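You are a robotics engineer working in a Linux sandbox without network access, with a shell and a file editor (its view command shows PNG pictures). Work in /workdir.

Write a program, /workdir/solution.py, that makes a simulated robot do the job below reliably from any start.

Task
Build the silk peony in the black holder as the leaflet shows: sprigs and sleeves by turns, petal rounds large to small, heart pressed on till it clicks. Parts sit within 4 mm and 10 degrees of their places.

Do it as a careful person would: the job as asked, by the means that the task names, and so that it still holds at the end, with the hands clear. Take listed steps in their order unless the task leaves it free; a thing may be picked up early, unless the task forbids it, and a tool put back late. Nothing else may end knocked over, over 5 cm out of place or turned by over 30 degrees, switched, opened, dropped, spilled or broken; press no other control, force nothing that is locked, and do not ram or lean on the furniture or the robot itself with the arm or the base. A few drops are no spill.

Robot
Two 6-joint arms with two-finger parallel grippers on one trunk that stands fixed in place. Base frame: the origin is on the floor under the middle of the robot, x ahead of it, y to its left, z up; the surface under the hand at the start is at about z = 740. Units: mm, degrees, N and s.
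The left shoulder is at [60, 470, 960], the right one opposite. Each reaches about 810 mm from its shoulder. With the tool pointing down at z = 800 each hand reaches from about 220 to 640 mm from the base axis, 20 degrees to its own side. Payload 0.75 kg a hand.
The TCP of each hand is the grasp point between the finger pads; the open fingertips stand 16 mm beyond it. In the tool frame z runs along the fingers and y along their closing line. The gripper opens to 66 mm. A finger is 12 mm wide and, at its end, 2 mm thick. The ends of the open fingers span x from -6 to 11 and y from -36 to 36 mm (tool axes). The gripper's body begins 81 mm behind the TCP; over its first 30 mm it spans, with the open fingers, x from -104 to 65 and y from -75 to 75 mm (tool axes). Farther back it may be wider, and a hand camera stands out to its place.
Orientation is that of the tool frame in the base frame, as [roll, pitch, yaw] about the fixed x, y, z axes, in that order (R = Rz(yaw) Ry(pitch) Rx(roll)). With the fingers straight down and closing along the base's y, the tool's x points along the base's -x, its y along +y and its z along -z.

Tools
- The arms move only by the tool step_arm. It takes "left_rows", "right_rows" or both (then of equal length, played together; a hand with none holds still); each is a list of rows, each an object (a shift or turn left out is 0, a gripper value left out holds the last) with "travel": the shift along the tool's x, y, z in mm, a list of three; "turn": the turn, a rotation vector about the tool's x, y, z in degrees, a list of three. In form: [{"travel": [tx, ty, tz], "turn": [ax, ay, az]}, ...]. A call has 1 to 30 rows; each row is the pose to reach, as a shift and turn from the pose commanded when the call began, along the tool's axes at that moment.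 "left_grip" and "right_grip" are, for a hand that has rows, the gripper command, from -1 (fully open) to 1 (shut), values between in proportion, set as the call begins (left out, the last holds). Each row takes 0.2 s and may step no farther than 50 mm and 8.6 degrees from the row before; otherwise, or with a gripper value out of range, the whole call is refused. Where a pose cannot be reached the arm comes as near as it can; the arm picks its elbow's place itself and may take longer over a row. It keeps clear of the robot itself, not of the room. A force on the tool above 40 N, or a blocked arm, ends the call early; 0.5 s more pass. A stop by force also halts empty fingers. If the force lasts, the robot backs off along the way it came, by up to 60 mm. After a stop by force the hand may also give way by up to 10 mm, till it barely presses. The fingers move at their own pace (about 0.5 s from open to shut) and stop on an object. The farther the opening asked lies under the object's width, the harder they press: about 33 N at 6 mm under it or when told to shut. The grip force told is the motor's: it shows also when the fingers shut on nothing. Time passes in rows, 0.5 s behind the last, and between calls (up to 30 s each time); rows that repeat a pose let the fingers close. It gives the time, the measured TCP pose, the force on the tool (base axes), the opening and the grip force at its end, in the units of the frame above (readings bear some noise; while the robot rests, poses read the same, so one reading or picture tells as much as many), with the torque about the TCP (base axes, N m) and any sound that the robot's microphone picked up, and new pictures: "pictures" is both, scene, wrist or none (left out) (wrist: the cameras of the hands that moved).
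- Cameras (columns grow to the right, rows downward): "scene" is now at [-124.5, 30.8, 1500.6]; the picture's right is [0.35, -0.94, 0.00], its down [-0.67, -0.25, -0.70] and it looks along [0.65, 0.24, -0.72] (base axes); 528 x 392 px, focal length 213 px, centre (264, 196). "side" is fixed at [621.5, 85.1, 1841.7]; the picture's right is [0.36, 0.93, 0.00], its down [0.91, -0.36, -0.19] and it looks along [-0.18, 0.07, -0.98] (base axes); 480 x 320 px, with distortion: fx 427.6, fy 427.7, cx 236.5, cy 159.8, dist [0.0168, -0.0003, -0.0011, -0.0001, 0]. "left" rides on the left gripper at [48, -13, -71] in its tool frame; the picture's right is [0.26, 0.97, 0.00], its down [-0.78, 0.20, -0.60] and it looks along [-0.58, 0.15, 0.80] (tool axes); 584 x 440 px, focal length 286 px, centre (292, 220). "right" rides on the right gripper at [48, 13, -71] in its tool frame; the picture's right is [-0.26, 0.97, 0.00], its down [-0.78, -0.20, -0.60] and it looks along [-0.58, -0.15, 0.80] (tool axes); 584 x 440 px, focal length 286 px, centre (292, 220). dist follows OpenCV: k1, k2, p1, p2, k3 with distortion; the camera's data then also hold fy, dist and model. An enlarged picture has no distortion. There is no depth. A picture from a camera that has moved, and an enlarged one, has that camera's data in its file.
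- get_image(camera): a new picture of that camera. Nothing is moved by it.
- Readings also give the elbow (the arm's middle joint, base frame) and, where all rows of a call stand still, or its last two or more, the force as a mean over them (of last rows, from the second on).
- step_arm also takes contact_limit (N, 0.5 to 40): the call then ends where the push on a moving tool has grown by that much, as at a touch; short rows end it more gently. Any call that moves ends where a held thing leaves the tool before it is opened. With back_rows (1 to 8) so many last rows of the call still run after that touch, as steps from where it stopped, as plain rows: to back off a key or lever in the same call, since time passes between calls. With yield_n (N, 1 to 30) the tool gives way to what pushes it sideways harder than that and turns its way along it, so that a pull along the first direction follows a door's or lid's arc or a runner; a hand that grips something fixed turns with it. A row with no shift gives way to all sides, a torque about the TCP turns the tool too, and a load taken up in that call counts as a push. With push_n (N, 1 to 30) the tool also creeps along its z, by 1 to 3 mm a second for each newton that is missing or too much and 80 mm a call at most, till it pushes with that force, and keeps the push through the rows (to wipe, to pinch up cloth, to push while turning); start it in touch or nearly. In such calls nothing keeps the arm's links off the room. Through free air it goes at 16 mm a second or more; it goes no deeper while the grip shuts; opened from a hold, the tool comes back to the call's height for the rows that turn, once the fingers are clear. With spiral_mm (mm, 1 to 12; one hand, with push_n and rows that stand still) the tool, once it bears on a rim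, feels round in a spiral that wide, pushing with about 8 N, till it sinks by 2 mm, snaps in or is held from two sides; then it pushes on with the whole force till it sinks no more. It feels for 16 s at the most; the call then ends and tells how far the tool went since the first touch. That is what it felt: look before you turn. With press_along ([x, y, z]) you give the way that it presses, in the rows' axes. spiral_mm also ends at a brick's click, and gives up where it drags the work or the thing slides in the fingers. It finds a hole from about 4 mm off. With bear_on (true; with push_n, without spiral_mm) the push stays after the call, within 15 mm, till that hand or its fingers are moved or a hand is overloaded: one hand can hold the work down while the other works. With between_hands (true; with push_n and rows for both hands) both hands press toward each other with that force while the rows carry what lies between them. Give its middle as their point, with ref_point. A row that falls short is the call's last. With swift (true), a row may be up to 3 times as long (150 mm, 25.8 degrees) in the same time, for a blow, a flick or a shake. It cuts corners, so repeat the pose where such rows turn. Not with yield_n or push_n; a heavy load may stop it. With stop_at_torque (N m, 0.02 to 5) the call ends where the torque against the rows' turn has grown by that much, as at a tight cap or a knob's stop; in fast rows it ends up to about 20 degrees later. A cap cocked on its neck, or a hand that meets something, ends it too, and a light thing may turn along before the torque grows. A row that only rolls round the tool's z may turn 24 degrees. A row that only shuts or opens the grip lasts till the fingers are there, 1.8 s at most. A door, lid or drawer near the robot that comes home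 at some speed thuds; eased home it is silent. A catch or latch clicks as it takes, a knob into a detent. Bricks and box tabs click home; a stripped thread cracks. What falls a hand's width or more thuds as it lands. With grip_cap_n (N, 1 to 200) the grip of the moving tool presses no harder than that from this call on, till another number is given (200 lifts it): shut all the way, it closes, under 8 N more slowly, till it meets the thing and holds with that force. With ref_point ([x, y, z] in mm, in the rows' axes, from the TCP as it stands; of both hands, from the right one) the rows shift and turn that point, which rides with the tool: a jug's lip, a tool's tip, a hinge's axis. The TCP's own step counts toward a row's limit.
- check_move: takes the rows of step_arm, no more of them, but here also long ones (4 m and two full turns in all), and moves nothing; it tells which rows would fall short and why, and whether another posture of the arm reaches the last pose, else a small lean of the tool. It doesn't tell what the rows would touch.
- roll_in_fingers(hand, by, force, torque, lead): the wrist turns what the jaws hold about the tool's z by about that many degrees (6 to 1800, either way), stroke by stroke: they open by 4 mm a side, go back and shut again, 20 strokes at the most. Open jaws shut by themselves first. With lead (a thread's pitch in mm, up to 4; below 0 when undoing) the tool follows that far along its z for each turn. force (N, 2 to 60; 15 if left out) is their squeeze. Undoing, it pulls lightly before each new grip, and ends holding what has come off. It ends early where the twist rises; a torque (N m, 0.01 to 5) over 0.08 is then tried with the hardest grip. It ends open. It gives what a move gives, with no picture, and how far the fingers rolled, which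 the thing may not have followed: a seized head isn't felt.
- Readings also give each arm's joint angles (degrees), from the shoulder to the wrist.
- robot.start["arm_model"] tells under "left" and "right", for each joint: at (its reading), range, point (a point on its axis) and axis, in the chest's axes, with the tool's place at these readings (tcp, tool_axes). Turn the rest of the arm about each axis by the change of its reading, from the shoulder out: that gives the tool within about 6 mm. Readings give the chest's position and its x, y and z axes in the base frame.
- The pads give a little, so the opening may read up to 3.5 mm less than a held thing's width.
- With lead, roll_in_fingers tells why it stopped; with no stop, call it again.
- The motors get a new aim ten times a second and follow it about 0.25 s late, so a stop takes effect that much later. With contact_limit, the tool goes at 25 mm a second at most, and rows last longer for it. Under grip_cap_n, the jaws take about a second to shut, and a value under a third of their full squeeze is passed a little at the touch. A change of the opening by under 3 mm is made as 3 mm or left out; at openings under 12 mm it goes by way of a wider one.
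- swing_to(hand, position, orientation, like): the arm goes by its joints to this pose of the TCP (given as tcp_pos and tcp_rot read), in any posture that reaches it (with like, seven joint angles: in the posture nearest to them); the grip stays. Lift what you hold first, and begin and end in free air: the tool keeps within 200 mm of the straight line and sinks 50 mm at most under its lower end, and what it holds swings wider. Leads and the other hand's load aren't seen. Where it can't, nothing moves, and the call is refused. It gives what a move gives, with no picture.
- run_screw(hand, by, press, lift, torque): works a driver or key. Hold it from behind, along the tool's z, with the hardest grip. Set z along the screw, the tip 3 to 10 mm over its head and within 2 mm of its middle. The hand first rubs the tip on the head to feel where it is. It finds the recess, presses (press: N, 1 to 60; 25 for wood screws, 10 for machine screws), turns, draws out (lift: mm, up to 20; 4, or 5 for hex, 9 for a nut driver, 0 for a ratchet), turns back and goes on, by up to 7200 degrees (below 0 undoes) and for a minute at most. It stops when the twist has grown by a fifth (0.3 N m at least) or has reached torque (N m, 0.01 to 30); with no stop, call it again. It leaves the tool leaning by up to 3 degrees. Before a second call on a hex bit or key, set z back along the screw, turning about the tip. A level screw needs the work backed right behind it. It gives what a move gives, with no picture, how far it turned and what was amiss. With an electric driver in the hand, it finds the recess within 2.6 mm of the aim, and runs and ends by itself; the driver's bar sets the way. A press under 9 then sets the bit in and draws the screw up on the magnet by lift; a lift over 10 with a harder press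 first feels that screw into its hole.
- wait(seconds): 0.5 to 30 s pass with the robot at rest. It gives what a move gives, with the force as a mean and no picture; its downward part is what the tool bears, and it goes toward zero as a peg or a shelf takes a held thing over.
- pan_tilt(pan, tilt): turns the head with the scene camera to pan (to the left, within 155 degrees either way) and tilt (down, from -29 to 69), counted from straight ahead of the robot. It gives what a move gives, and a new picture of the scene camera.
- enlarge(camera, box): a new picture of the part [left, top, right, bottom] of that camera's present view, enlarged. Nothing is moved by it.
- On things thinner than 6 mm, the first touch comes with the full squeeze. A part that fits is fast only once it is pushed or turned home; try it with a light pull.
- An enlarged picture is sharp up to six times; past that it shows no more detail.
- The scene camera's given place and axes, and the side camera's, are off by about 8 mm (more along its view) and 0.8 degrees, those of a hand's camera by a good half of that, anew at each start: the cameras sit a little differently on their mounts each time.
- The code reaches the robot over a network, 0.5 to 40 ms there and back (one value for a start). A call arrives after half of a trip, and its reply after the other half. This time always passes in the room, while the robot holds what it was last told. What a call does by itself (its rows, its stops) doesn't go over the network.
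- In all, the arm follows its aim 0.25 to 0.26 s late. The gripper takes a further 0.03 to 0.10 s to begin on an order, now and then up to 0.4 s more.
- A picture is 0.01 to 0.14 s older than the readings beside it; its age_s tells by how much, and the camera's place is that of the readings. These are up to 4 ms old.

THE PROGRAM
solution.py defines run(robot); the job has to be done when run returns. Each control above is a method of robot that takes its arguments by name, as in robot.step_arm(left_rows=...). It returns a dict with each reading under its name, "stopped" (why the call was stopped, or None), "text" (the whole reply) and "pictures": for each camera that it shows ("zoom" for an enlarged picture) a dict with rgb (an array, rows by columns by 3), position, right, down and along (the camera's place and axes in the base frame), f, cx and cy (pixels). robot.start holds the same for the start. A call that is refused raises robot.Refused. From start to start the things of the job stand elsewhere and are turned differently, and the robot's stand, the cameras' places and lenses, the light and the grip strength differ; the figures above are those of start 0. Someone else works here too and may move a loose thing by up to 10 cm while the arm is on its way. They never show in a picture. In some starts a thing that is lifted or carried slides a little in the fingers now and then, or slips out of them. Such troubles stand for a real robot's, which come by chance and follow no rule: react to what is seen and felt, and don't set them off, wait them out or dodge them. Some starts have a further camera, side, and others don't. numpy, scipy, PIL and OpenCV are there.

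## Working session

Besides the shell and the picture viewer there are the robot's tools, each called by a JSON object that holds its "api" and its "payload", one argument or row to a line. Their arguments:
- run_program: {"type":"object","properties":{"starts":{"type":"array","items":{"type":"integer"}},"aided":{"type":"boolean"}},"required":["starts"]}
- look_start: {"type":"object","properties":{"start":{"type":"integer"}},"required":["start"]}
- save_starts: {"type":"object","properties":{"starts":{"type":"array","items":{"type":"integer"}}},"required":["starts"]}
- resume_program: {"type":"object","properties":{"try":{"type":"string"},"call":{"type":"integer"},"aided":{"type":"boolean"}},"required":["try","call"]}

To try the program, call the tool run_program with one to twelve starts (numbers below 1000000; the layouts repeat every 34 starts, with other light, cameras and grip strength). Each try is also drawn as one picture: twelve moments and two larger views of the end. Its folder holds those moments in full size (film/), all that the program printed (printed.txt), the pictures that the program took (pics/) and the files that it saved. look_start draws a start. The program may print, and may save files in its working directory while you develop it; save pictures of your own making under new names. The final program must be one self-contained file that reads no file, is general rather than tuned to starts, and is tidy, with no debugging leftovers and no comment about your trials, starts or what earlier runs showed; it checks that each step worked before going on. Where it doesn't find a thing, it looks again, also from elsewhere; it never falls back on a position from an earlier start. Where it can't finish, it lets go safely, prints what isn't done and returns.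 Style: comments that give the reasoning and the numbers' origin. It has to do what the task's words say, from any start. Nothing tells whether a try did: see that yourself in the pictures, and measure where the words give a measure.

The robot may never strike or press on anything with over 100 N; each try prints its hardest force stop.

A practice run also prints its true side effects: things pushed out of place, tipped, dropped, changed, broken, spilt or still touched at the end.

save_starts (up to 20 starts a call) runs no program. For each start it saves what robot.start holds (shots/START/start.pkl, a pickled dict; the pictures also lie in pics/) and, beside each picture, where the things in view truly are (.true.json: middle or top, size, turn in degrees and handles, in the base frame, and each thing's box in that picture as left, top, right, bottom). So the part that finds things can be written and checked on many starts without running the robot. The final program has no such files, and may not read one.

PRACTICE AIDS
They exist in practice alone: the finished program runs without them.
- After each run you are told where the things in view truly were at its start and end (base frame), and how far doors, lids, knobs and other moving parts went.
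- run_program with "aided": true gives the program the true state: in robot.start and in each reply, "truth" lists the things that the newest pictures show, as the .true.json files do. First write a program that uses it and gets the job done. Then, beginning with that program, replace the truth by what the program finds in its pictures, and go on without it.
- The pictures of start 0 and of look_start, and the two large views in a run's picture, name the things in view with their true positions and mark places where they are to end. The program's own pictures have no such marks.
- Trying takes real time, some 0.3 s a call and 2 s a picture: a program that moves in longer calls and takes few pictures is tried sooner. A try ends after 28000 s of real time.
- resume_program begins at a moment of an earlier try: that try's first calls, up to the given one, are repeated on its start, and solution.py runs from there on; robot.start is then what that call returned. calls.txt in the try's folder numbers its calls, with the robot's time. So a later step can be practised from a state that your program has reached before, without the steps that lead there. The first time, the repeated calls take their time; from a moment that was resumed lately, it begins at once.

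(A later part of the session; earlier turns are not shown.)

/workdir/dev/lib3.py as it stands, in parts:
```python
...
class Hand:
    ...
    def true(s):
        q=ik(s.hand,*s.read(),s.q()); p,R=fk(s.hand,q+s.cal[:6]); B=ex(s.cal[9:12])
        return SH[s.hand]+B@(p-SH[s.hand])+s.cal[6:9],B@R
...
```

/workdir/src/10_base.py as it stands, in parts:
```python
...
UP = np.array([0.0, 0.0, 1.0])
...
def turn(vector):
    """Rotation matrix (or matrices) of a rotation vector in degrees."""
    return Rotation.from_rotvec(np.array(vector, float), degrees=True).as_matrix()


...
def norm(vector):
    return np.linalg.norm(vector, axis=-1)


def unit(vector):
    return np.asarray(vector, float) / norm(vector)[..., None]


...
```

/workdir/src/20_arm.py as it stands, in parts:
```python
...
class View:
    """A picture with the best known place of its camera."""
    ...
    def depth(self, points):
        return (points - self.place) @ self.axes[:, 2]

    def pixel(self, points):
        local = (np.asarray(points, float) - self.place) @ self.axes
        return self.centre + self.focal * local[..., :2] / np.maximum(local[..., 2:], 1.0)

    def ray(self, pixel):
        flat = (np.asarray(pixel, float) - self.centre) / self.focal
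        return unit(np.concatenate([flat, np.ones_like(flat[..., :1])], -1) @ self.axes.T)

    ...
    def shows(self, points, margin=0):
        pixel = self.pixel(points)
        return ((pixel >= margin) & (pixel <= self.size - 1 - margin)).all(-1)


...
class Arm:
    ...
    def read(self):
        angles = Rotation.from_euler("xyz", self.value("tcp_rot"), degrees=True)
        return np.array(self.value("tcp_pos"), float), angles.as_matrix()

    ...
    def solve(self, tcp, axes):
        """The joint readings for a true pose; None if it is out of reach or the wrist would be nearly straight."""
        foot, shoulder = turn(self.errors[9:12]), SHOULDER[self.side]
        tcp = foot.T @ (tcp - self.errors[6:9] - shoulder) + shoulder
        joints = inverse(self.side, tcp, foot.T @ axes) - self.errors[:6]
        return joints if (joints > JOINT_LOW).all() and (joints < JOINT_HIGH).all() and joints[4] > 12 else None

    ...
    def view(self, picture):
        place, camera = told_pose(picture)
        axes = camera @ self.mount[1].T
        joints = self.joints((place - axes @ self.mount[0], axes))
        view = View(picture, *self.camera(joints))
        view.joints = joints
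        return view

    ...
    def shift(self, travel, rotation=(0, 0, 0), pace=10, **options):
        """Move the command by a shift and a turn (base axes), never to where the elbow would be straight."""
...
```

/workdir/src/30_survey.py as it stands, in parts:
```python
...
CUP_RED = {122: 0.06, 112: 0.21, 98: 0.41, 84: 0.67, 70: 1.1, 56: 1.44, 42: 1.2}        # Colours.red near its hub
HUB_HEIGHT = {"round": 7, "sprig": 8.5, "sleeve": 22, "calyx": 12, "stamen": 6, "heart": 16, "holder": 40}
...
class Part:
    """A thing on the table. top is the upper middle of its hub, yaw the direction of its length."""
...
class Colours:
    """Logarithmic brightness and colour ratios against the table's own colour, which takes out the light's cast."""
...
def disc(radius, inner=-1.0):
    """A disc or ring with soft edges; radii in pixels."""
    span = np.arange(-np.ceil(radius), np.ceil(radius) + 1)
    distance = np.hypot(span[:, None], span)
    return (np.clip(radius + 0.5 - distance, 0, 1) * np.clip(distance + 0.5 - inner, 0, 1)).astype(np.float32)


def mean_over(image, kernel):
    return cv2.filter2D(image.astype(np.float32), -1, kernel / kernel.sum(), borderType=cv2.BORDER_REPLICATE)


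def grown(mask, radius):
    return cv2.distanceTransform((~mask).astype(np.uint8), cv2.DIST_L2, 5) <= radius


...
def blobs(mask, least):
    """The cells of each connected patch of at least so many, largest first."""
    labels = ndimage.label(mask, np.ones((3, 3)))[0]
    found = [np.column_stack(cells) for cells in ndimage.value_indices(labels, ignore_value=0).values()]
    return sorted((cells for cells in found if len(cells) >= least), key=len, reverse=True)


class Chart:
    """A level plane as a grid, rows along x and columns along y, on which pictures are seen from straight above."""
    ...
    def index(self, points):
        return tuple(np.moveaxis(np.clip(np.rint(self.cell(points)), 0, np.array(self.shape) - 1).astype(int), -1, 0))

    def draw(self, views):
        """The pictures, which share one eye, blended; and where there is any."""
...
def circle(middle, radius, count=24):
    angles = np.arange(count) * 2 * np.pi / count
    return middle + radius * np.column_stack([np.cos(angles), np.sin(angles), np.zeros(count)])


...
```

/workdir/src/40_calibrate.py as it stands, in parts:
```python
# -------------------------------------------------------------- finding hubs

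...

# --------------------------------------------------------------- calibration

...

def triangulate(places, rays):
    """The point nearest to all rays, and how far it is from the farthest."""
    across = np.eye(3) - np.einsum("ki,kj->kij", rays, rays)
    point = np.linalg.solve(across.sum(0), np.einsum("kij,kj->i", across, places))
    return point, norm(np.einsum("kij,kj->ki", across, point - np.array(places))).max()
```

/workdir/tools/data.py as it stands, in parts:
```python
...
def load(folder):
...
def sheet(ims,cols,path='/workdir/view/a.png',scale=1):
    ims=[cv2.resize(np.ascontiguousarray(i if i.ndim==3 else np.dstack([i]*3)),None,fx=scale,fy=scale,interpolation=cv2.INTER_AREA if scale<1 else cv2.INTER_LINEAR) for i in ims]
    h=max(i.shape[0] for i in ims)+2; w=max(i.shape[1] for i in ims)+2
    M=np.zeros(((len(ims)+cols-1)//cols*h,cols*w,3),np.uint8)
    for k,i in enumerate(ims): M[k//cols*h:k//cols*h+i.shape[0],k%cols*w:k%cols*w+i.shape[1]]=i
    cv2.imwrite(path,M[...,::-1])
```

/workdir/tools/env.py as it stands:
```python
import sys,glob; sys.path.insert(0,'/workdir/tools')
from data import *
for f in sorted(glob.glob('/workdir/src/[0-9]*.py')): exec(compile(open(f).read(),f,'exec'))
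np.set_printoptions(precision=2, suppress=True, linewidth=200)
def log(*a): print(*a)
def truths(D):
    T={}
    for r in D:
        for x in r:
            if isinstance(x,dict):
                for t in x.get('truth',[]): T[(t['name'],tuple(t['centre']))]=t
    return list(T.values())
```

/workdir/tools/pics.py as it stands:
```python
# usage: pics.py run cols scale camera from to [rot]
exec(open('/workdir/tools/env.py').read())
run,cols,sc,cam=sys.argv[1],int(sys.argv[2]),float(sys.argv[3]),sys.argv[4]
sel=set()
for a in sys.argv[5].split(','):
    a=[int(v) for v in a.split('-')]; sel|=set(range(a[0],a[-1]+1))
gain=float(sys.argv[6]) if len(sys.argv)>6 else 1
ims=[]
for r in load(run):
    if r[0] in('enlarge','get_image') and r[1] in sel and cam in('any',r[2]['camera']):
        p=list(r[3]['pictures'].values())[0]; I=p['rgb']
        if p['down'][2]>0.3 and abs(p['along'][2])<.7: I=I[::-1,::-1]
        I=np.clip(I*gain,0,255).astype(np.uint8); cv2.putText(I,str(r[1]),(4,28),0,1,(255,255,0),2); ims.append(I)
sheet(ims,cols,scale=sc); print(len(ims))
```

View /workdir/view/a.png

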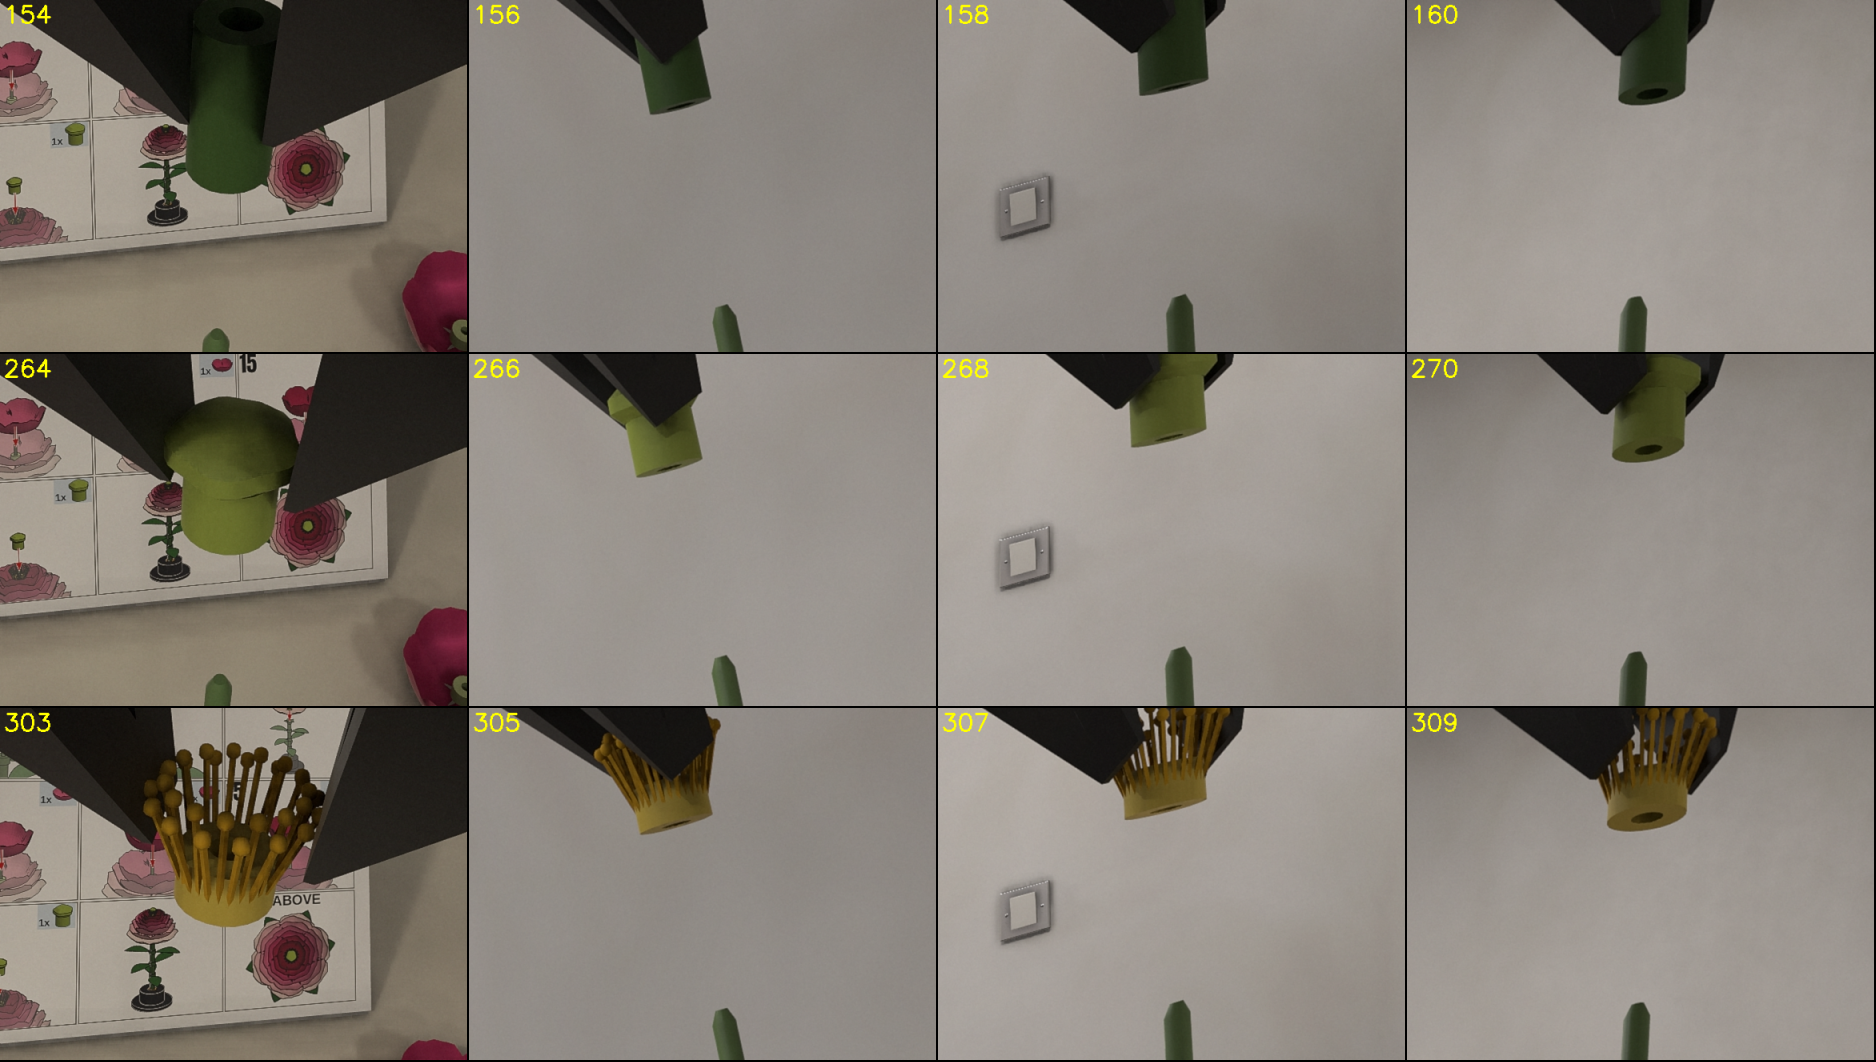

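```bash
cd /workdir && python3 tools/pics.py 031_start21 4 0.75 any 178-187,202-211,323-326 1.5; cp view/a.png view/b.png; python3 tools/pics.py 030_start1 4 0.75 any 125-133,166-174 1.3
```

```text
8
8
```

View /workdir/view/b.png

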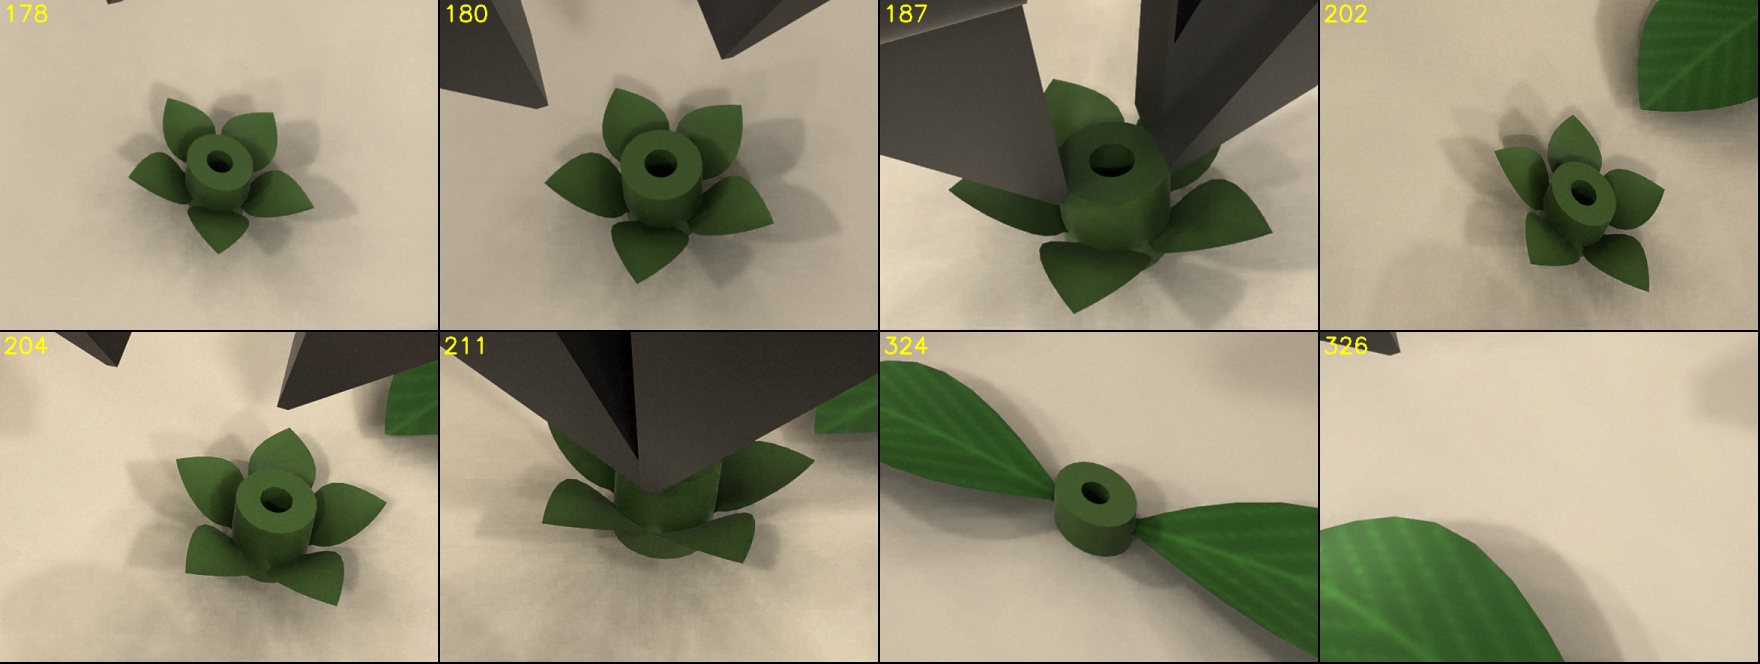

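View /workdir/view/a.png

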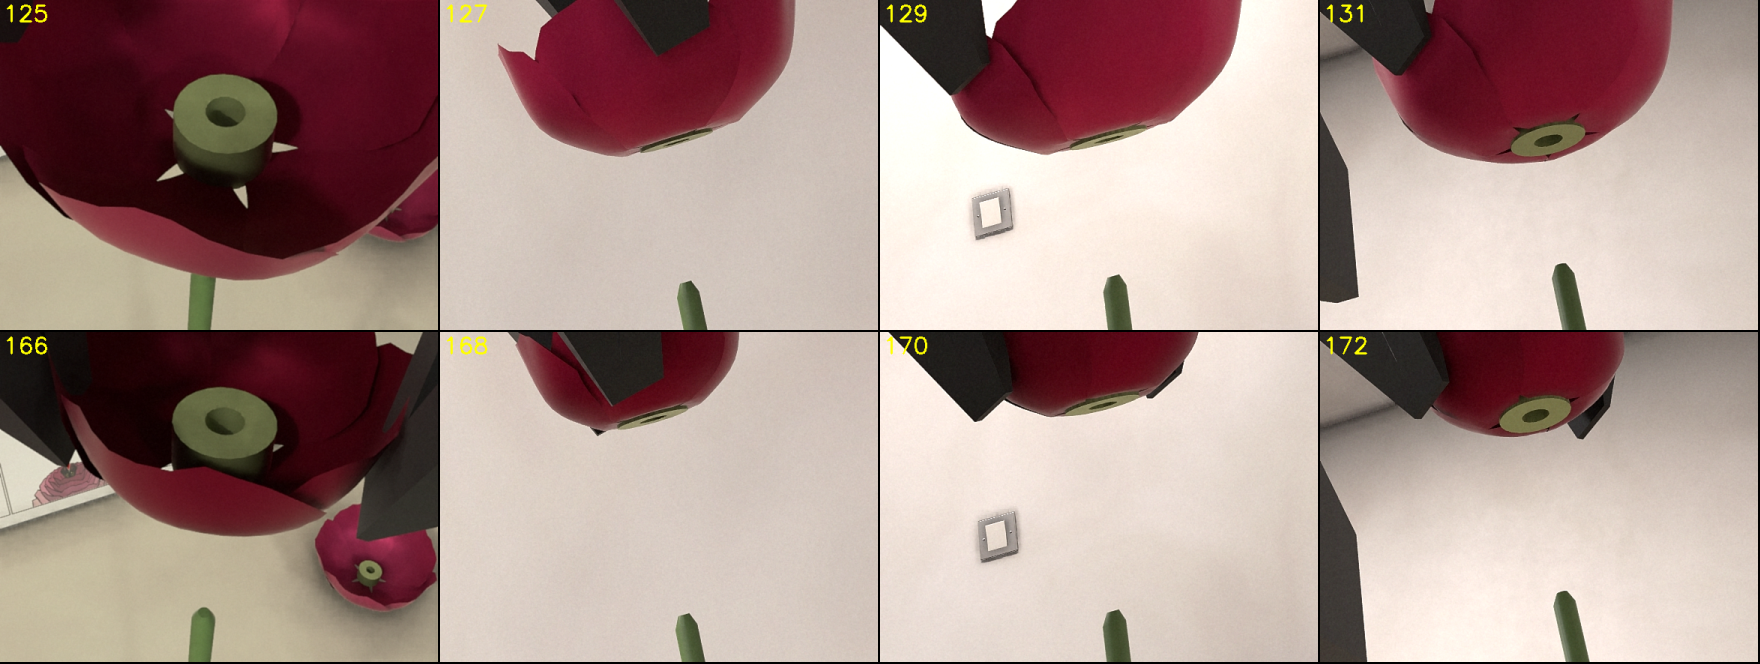

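```bash
cd /workdir && cat tools/data.py && python3 - <<'E'
import re
s=open('src/40_calibrate.py').read()
a=s.index('# -------------------------------------------------------------- finding hubs'); b=s.index('# --------------------------------------------------------------- calibration')
open('src/40_calibrate.py','w').write(s[b:])
open('src/35_close.py','w').write('''# ------------------------------------------------------------ close pictures

def summit(score, cell, span):
    """The middle of the peak at cell, to a fraction of a cell."""
    near = score[cell[0] - span:cell[0] + span + 1, cell[1] - span:cell[1] + span + 1]
    return np.array(cell) - span + ndimage.center_of_mass(np.maximum(near - 0.9 * near.max(), 0))


def match_hole(view, white, part, window, middle, pivot=(0, 0, 0)):
    """A dark spot in a ring of the part's colour, within window mm of middle: its pixel and how clear it is.

    The picture is drawn onto the hub's face (level, or turned by pivot), where the hole is round again."""
    step = 0.25 if window < 15 else 0.4
    chart, turned = Chart(middle - window - 18, middle + window + 18, middle[2], step), turn(pivot)
    chart.points = middle + (chart.points - middle) @ turned.T
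    rgb, seen = chart.draw([view])
    colours = Colours(rgb, white, 0.3 / step)
    hole, rim = (6, 10.5) if part.kind == "holder" else (2.5, 5.2)
    ring = disc(rim / step, (hole + 0.5) / step)
    dark = mean_over(colours.light, disc((hole - 0.2) / step))
    score = mean_over(colours.light, ring) - dark
    red, blue = mean_over(colours.red, ring), mean_over(colours.blue, ring)
    if part.kind == "round":
        cup = mean_over(colours.red, disc(17 / step, 12 / step))
        fits = (blue < -0.08) & (red < cup - 0.04)
        if view.place[2] > middle[2] + 30:      # from above the cup lies all round it, and its colour tells the rounds apart
            fits &= abs(np.log((abs(cup) + 0.2) / (CUP_RED[part.width] + 0.2))) < 0.3
    elif part.kind in ("holder", "stamen"):
        fits = (blue < -0.3) & (red > 0)
    else:
        fits = (blue < -0.2) & (red < (0.05 if part.kind == "heart" else -0.15))
    # An edge or a shadow is dark on one side only; a hole is darker than every side of its ring.
    smooth, reach = cv2.GaussianBlur(colours.light, (0, 0), 0.7 / step), (hole + rim) / 2 / step
    least = np.min([ndimage.shift(smooth, way[:2], order=0, mode="nearest") for way in circle(0, reach, 8)], 0) - dark
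    fits &= (least > 0.08) & ~grown(~seen, rim / step) & (norm(chart.points - middle) < window)
    if not fits.any():
        return None, 0
    cell = np.unravel_index(np.where(fits, score + least, 0).argmax(), chart.shape)
    return view.pixel(middle + turned @ (chart.point(summit(score, cell, int(1.5 / step))) - middle)), (score + least)[cell]


def find_hole(view, white, part, window):
    """Pixel of the hole in the top of a standing part; None unless the view looks well down on it."""
    if view.shows(part.top) and unit(part.top - view.place)[2] < -0.6:
        return match_hole(view, white, part, window, part.top)[0]
    return None


def find_tip(view, white, tip, window, length):
    """Pixel of the wire's tip in a level view: length mm of green, 4.2 mm wide and chamfered to 2.2, with none round it."""
    step, across = 0.1, unit(np.cross(tip - view.place, UP))
    span = np.arange(-window - 10, window + 10, step)
    points = tip + span[:, None, None] * UP + span[:, None] * across
    colours = Colours(cv2.remap(view.rgb, view.pixel(points).astype(np.float32), None, cv2.INTER_LINEAR), white, 1.5)
    green = np.clip(np.minimum(-colours.red, -colours.blue) / 0.25, 0, 1)
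    side, up = np.meshgrid(*[np.arange(-80, 81) * step] * 2)
    outside = np.maximum(abs(side) - np.clip(1.1 - 0.4 * up, 1.1, 2.1), up)
    wire, air = (outside < 0) & (up > -length), (outside > 0) & (outside < 1.5) & (up > -length)
    score = mean_over(green, wire.astype(np.float32)) - mean_over(green, air.astype(np.float32))
    cell = np.unravel_index(np.where(norm(points - tip) < window, score, 0).argmax(), score.shape)
    if score[cell] < 0.45:
        return None
    return view.pixel(tip + (span[0] + step * summit(score, cell, 5)) @ np.array([UP, across]))


def triangulate(views, pixels):
    """The point that the views show in these pixels, and how far it is from the farthest of their rays."""
    places, rays = np.array([view.place for view in views]), np.array([view.ray(pixel) for view, pixel in zip(views, pixels)])
    across = np.eye(3) - np.einsum("ki,kj->kij", rays, rays)
    point = np.linalg.solve(across.sum(0), np.einsum("kij,kj->i", across, places))
    return point, norm(np.einsum("kij,kj->ki", across, point - places)).max()


''')
s=open('src/40_calibrate.py').read()
a=s.index('def triangulate'); open('src/40_calibrate.py','w').write(s[:a])
E
cat > tools/tside.py <<'E'
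exec(open('/workdir/tools/env.py').read())
for run in sys.argv[1:]:
    D=load(run); pics={r[1]:r[3] for r in D if r[0] in('enlarge','get_image')}
    grp={}
    for i,r in enumerate(D):
        if r[0]=='view': last=r
        if r[0]=='foot':
            v=View(list(pics[last[1]]['pictures'].values())[0],last[3],last[4]); grp.setdefault(r[3] if len(r)>3 else tuple(r[1]),[]).append((v,last[5],r[1],r[2],last[1]))
    for name,G in grp.items():
        w=int(name.split()[0]) if name[0].isdigit() else 0
        part=Part('round' if w else name,G[0][2],width=w)
        tp=[find_tip(v,wh,tip,10,6) for v,wh,foot,tip,n in G]
        hp=[match_hole(v,wh,part,30,foot) for v,wh,foot,tip,n in G]
        print(name,[g[4] for g in G],[None if p is None else p.round(1).tolist() for p in tp],[(None if p is None else p.round(1).tolist(),round(float(s),2)) for p,s in hp])
        V=[g[0] for g in G]
        for sel in ((0,1),(0,2)):
            if max(sel)>=len(V): continue
            if all(tp[i] is not None for i in sel): t,m=triangulate([V[i] for i in sel],[tp[i] for i in sel]); print('   tip',t-G[0][3],round(m,2),end='')
            if all(hp[i][0] is not None for i in sel): t,m=triangulate([V[i] for i in sel],[hp[i][0] for i in sel]); print('   hole',t-G[0][2],round(m,2),end='')
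            print()
E
python3 tools/tside.py 031_start21 030_start1 029_start1 2>&1 | tail -40
```

```text
import pickle, cv2, numpy as np
def load(folder):
    out=[]
    with open(f'/workdir/runs/{folder}/data.pkl','rb') as f:
        while True:
            try: rec=pickle.load(f)
            except EOFError: break
            for r in rec:
                if isinstance(r,dict) and 'pictures' in r:
                    for v in r['pictures'].values(): v['rgb']=cv2.imdecode(np.frombuffer(v['rgb'],np.uint8),1)
            out.append(rec)
    return out
def sheet(ims,cols,path='/workdir/view/a.png',scale=1):
    ims=[cv2.resize(np.ascontiguousarray(i if i.ndim==3 else np.dstack([i]*3)),None,fx=scale,fy=scale,interpolation=cv2.INTER_AREA if scale<1 else cv2.INTER_LINEAR) for i in ims]
    h=max(i.shape[0] for i in ims)+2; w=max(i.shape[1] for i in ims)+2
    M=np.zeros(((len(ims)+cols-1)//cols*h,cols*w,3),np.uint8)
    for k,i in enumerate(ims): M[k//cols*h:k//cols*h+i.shape[0],k%cols*w:k%cols*w+i.shape[1]]=i
    cv2.imwrite(path,M[...,::-1])
sleeve [156, 158, 160] [[267.8, 55.1], [281.9, 66.8], [297.8, 65.1]] [(None, 0.0), (None, 0.0), ([275.0, 321.6], 2.0)]
   tip [-0.3   0.63  0.22] 0.76
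   tip [-0.07  0.74 -0.24] 0.32
heart [266, 268, 270] [[268.9, 59.1], [283.1, 69.1], [297.5, 63.9]] [([332.3, 297.1], 1.12), ([292.9, 335.1], 0.96), ([281.2, 319.8], 1.54)]
   tip [-0.31  1.12  0.39] 0.84   hole [1.54 1.79 1.84] 1.76
   tip [ 0.03  1.33 -0.14] 0.34   hole [1.76 1.5  1.45] 1.45
stamen [305, 307, 309] [[267.9, 60.4], [284.8, 69.5], [294.1, 67.8]] [(None, 0.0), ([296.6, 313.4], 1.01), ([281.5, 302.7], 1.49)]
   tip [-0.47  0.57  0.17] 0.78
   tip [-0.17  0.71 -0.24] 0.4
56 mm petal round [127, 129, 131] [[256.1, 60.9], [271.7, 68.4], [261.5, 85.1]] [([267.5, 249.6], 1.47), ([277.4, 253.8], 1.47), ([278.1, 252.2], 1.44)]
   tip [-0.2   0.12 -0.71] 0.5   hole [ 1.39 -1.15  0.02] 0.34
   tip [-0.    0.07 -0.71] 0.53   hole [ 1.57 -1.05 -0.11] 0.2
42 mm petal round [168, 170, 172] [[258.2, 60.4], [272.3, 64.5], [260.0, 90.9]] [([298.1, 323.2], 1.48), ([285.5, 341.6], 1.35), ([295.3, 327.9], 1.43)]
   tip [-0.23 -0.02 -0.96] 0.06   hole [ 2.54 -1.32  3.09] 0.6
   tip [ 0.17  0.07 -0.47] 0.6   hole [ 2.85 -1.56  3.4 ] 1.0
```

```bash
cd /workdir && cat >> src/35_close.py <<'E'
# Outlines of the small parts: radius at each height.
PROFILE = {"sleeve": ((5.5, 0), (5.5, 22)), "calyx": ((6.5, 0), (15, 10), (6.5, 12)), "stamen": ((6.5, 0), (11, 13.5), (10, 15)),
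           "heart": ((5.5, 0), (8, 9), (8, 11), (6, 14), (3, 15.6), (0, 16))}


def fit_outline(views, white, part):
    """Top and axis of a small part, however it lies, from its outline in several views; and the mean miss in mm."""
    shape = np.concatenate([circle(UP * (height - HUB_HEIGHT[part.kind] / 2), radius) for radius, height in PROFILE[part.kind]])
    middle, ways, reaches, centres = part.top - part.axis * HUB_HEIGHT[part.kind] / 2, circle(0, 1)[:, :2], [], []
    for view in views:
        colours, scale = Colours(view.rgb, white, 1.5), view.focal / view.depth(middle)
        mask = {"stamen": colours["gold"], "heart": colours["lime"] & (colours.strength > 0.4)}.get(part.kind, colours["green"])
        patches = [cells[:, ::-1] for cells in blobs(~grown(~grown(mask, 0.7 * scale), 0.7 * scale), 50 * scale ** 2)]
        if not patches:
            return None, None, np.inf
        pixels = min(patches, key=lambda pixels: norm(pixels.mean(0) - view.pixel(middle)))
        reaches.append((pixels @ ways.T).max(0))
        centres.append(pixels.mean(0))
    middle = triangulate(views, centres)[0]

    def misses(values):
        points = values[:3] + shape @ turn([*values[3:], 0]).T
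        return np.concatenate([((view.pixel(points) @ ways.T).max(0) - reach) * view.depth(middle) / view.focal
                               for view, reach in zip(views, reaches)])

    fits = [least_squares(misses, np.r_[middle, start[:2]], loss="soft_l1", f_scale=0.4, x_scale=[1, 1, 1, 5, 5], ftol=1e-3)
            for start in [np.ones(2), np.array([178, 1]), *circle(0, 90, 6)]]
    best = min(fits, key=lambda fit: fit.cost)
    axis = turn([*best.x[3:], 0])[:, 2]
    if part.kind == "sleeve" and axis[2] < 0:       # its ends are alike
        axis = -axis
    return best.x[:3] + axis * HUB_HEIGHT[part.kind] / 2, axis, abs(best.fun).mean()


E
cat > tools/tout.py <<'E'
exec(open('/workdir/tools/env.py').read())
import time
def views_of(run):
    D=load(run); pics={r[1]:r[3] for r in D if r[0] in('enlarge','get_image')}
    return {r[1]:(View(list(pics[r[1]]['pictures'].values())[0],r[3],r[4]),r[5]) for r in D if r[0]=='view'}
if __name__=='__main__':
  V=views_of('031_start21'); ims=[]
  for kind,ns,top in (('sleeve',(109,111),[432.3,-275,762]),('sleeve',(136,138),[484.6,-17.5,762]),('calyx',(178,180),[537.5,-301,752]),('calyx',(202,204),[477.9,-25.4,752]),('heart',(219,221),[442.6,-203,756]),('heart',(246,248),[484.9,-18,756]),('stamen',(287,289),[587.9,87,746])):
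    vs=[V[n][0] for n in ns]; p=Part(kind,top); t=time.time()
    tp,ax,m=fit_outline(vs,V[ns[0]][1],p); print(kind,tp-top,ax,round(m,2),round(time.time()-t,1))
    for v in vs[1:]:
        I=v.rgb.copy(); R=Rotation.align_vectors([ax],[UP])[0].as_matrix()
        for r,h in PROFILE[kind]: cv2.polylines(I,[np.rint(v.pixel(tp+circle(UP*(h-HUB_HEIGHT[kind]),r)@R.T)).astype(np.int32)],True,(255,0,255),1)
        ims.append(I[::-1,::-1])
  sheet(ims,4,scale=0.7)
E
python3 tools/tout.py
```

```text
sleeve [ 0.47 -0.1  -2.29] [ 0. -0.  1.] 0.09 0.1
sleeve [ 0.19 -0.09 -0.27] [-0.    0.02  1.  ] 0.14 0.1
calyx [-6.36  0.31  9.11] [-0.21  0.03  0.98] 1.27 0.1
calyx [-2.26  3.3   0.83] [ 0.17 -0.2  -0.97] 1.48 0.1
heart [2.25 0.2  0.78] [0.34 0.03 0.94] 0.27 0.1
heart [ 0.95 -1.77  1.41] [ 0.13 -0.25  0.96] 0.33 0.1
stamen [-1.5  -0.47  2.96] [0.02 0.01 1.  ] 0.26 0.1
```

View /workdir/view/a.png

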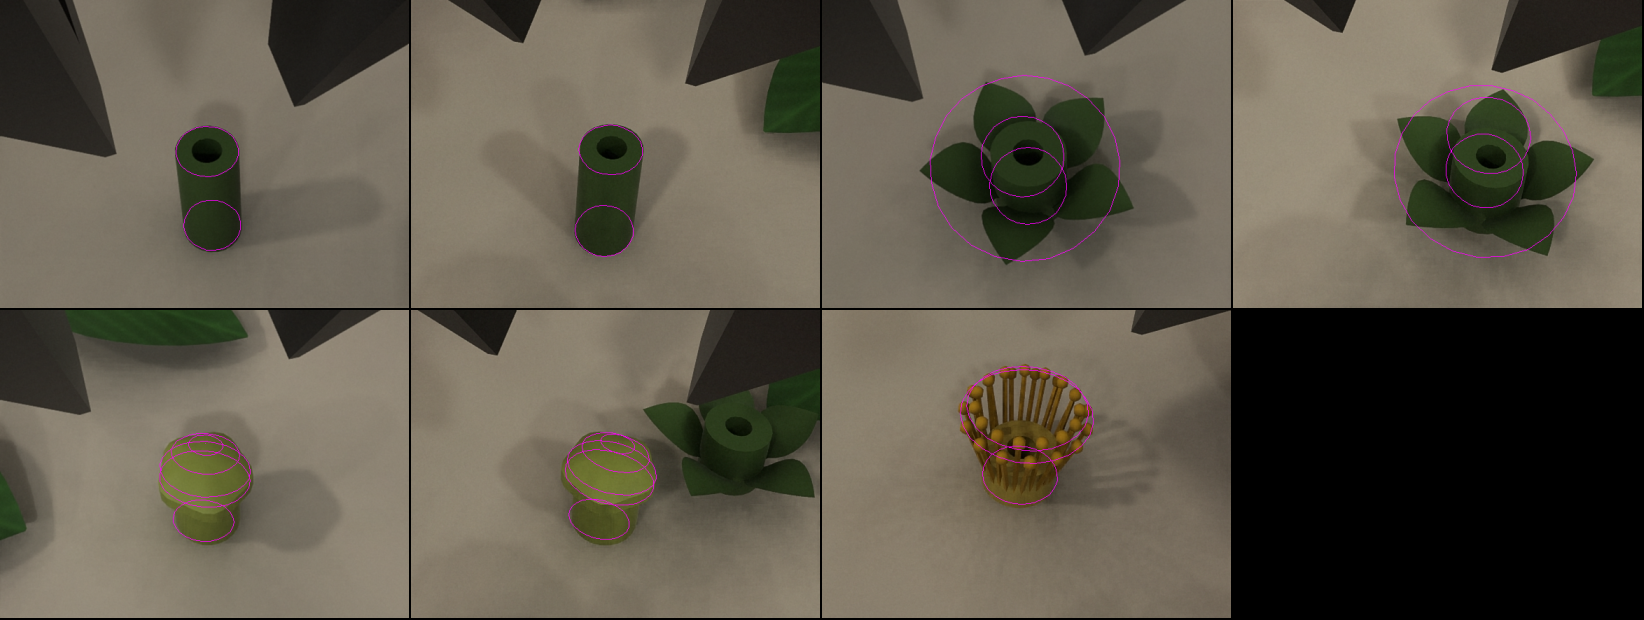

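```bash
cd /workdir && cat > /tmp/t.py <<'E'
exec(open('/workdir/tools/tout.py').read().split("if __name__")[0])
V=views_of('031_start21'); ims=[]
D=load('031_start21'); feet=[r for r in D if r[0]=='foot']
for n,f,kind in ((266,3,'heart'),(268,4,'heart'),(305,6,'stamen'),(307,7,'stamen')):
    v,wh=V[n]; foot=feet[f][1]; ac=unit(np.cross(foot-v.place,UP)); span=np.arange(-14,14,0.05)
    P=foot+(8-span[:,None,None])*UP+span[:,None]*ac
    I=cv2.remap(v.rgb,v.pixel(P).astype(np.float32),None,cv2.INTER_LINEAR); I=np.clip(I*1.5,0,255).astype(np.uint8)
    for k in range(0,560,40): I[k,::4]=(255,0,255); I[::4,k]=(255,0,255)
    ims.append(I)
sheet(ims,4,scale=0.8)
import json
for f in glob.glob('/workdir/shots/21/pics/*.true.json')[:1]:
    J=json.load(open(f)); J=J if isinstance(J,list) else J.get('things',J)
    for t in J:
        if any(k in t['name'] for k in('stamen','heart','calyx')): print(t)
E
python3 /tmp/t.py | cut -c1-300
```

```text
{'name': 'calyx', 'centre': [548.0, -301.0, 746.0], 'size': [32.0, 32.0, 12.0], 'yaw': -45.0, 'tilt': 0, 'foot_top_z': [740.0, 752.0], 'box': [355, 78, 367, 86]}
```

View /workdir/view/a.png

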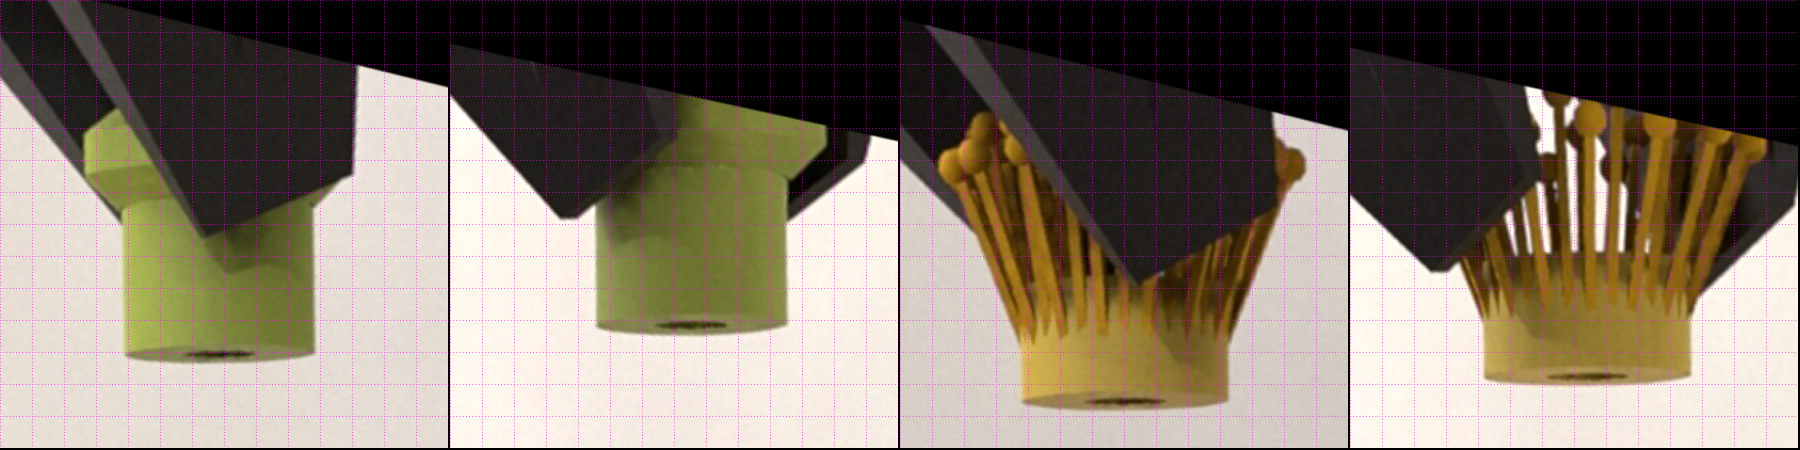

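```bash
cd /workdir && cat > /tmp/t.py <<'E'
import json,glob
seen={}
for f in glob.glob('/workdir/shots/*/pics/*.true.json'):
    J=json.load(open(f)); J=J if isinstance(J,list) else J.get('things',J)
    for t in J:
        if any(k in t['name'] for k in('stamen','heart','calyx','sleeve')): seen.setdefault((t['name'],tuple(t['size']),t.get('tilt'),tuple(t.get('foot_top_z',()))),set()).add(int(f.split('/')[3]))
for k in sorted(seen): print(k,sorted(seen[k])[:8])
E
python3 /tmp/t.py | cut -c1-150
```

```text
('calyx', (32.0, 32.0, 12.0), 0, (740.0, 752.0)) [0, 1, 2, 3, 4, 5, 6, 7]
('calyx', (32.0, 32.0, 12.0), 0, (748.0, 760.0)) [8]
('calyx', (32.0, 32.0, 12.0), 17, (741.0, 765.0)) [28]
('flower heart', (16.0, 16.0, 16.0), 0, (748.0, 764.0)) [16]
('stamen ring', (22.0, 22.0, 15.0), 0, (740.0, 755.0)) [12, 16, 27]
('stamen ring', (22.0, 22.0, 15.0), 75, (732.0, 764.0)) [9]
('stem sleeve', (11.0, 11.0, 22.0), 0, (740.0, 762.0)) [0, 1, 2, 3, 4, 5, 6, 7]
('stem sleeve', (11.0, 11.0, 22.0), 0, (748.0, 770.0)) [0, 2, 6, 9, 15, 19, 20, 24]
('stem sleeve', (11.0, 11.0, 22.0), 90, (738.0, 752.0)) [2, 3, 9, 12, 21, 26]
```

```bash
cd /workdir && python3 - <<'E'
s=open('src/35_close.py').read()
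a=s.index('PROFILE = '); b=s.index('def fit_outline')
s=s[:a]+'''PROFILE = {"sleeve": ((5.5, 0), (5.5, 22)), "stamen": ((6.5, 0), (11.2, 14.5), (10.4, 15.8)),
           "heart": ((6, 0), (8.2, 11), (8.2, 13.4), (5.8, 15.6), (3, 16.6), (0, 17))}


'''+s[b:]
open('src/35_close.py','w').write(s)
s=open('tools/tout.py').read()
s=s.replace("('calyx',(178,180),[537.5,-301,752]),('calyx',(202,204),[477.9,-25.4,752]),","")
open('tools/tout.py','w').write(s)
E
python3 tools/tout.py
```

```text
sleeve [ 0.47 -0.1  -2.29] [ 0. -0.  1.] 0.09 0.1
sleeve [ 0.19 -0.09 -0.27] [-0.    0.02  1.  ] 0.14 0.1
heart [ 0.31  0.14 -2.16] [-0.02 -0.    1.  ] 0.16 0.1
heart [-0.03  0.22 -0.56] [-0.03  0.04  1.  ] 0.16 0.1
stamen [-0.4  -0.2   0.98] [-0.04 -0.01  1.  ] 0.09 0.1
```

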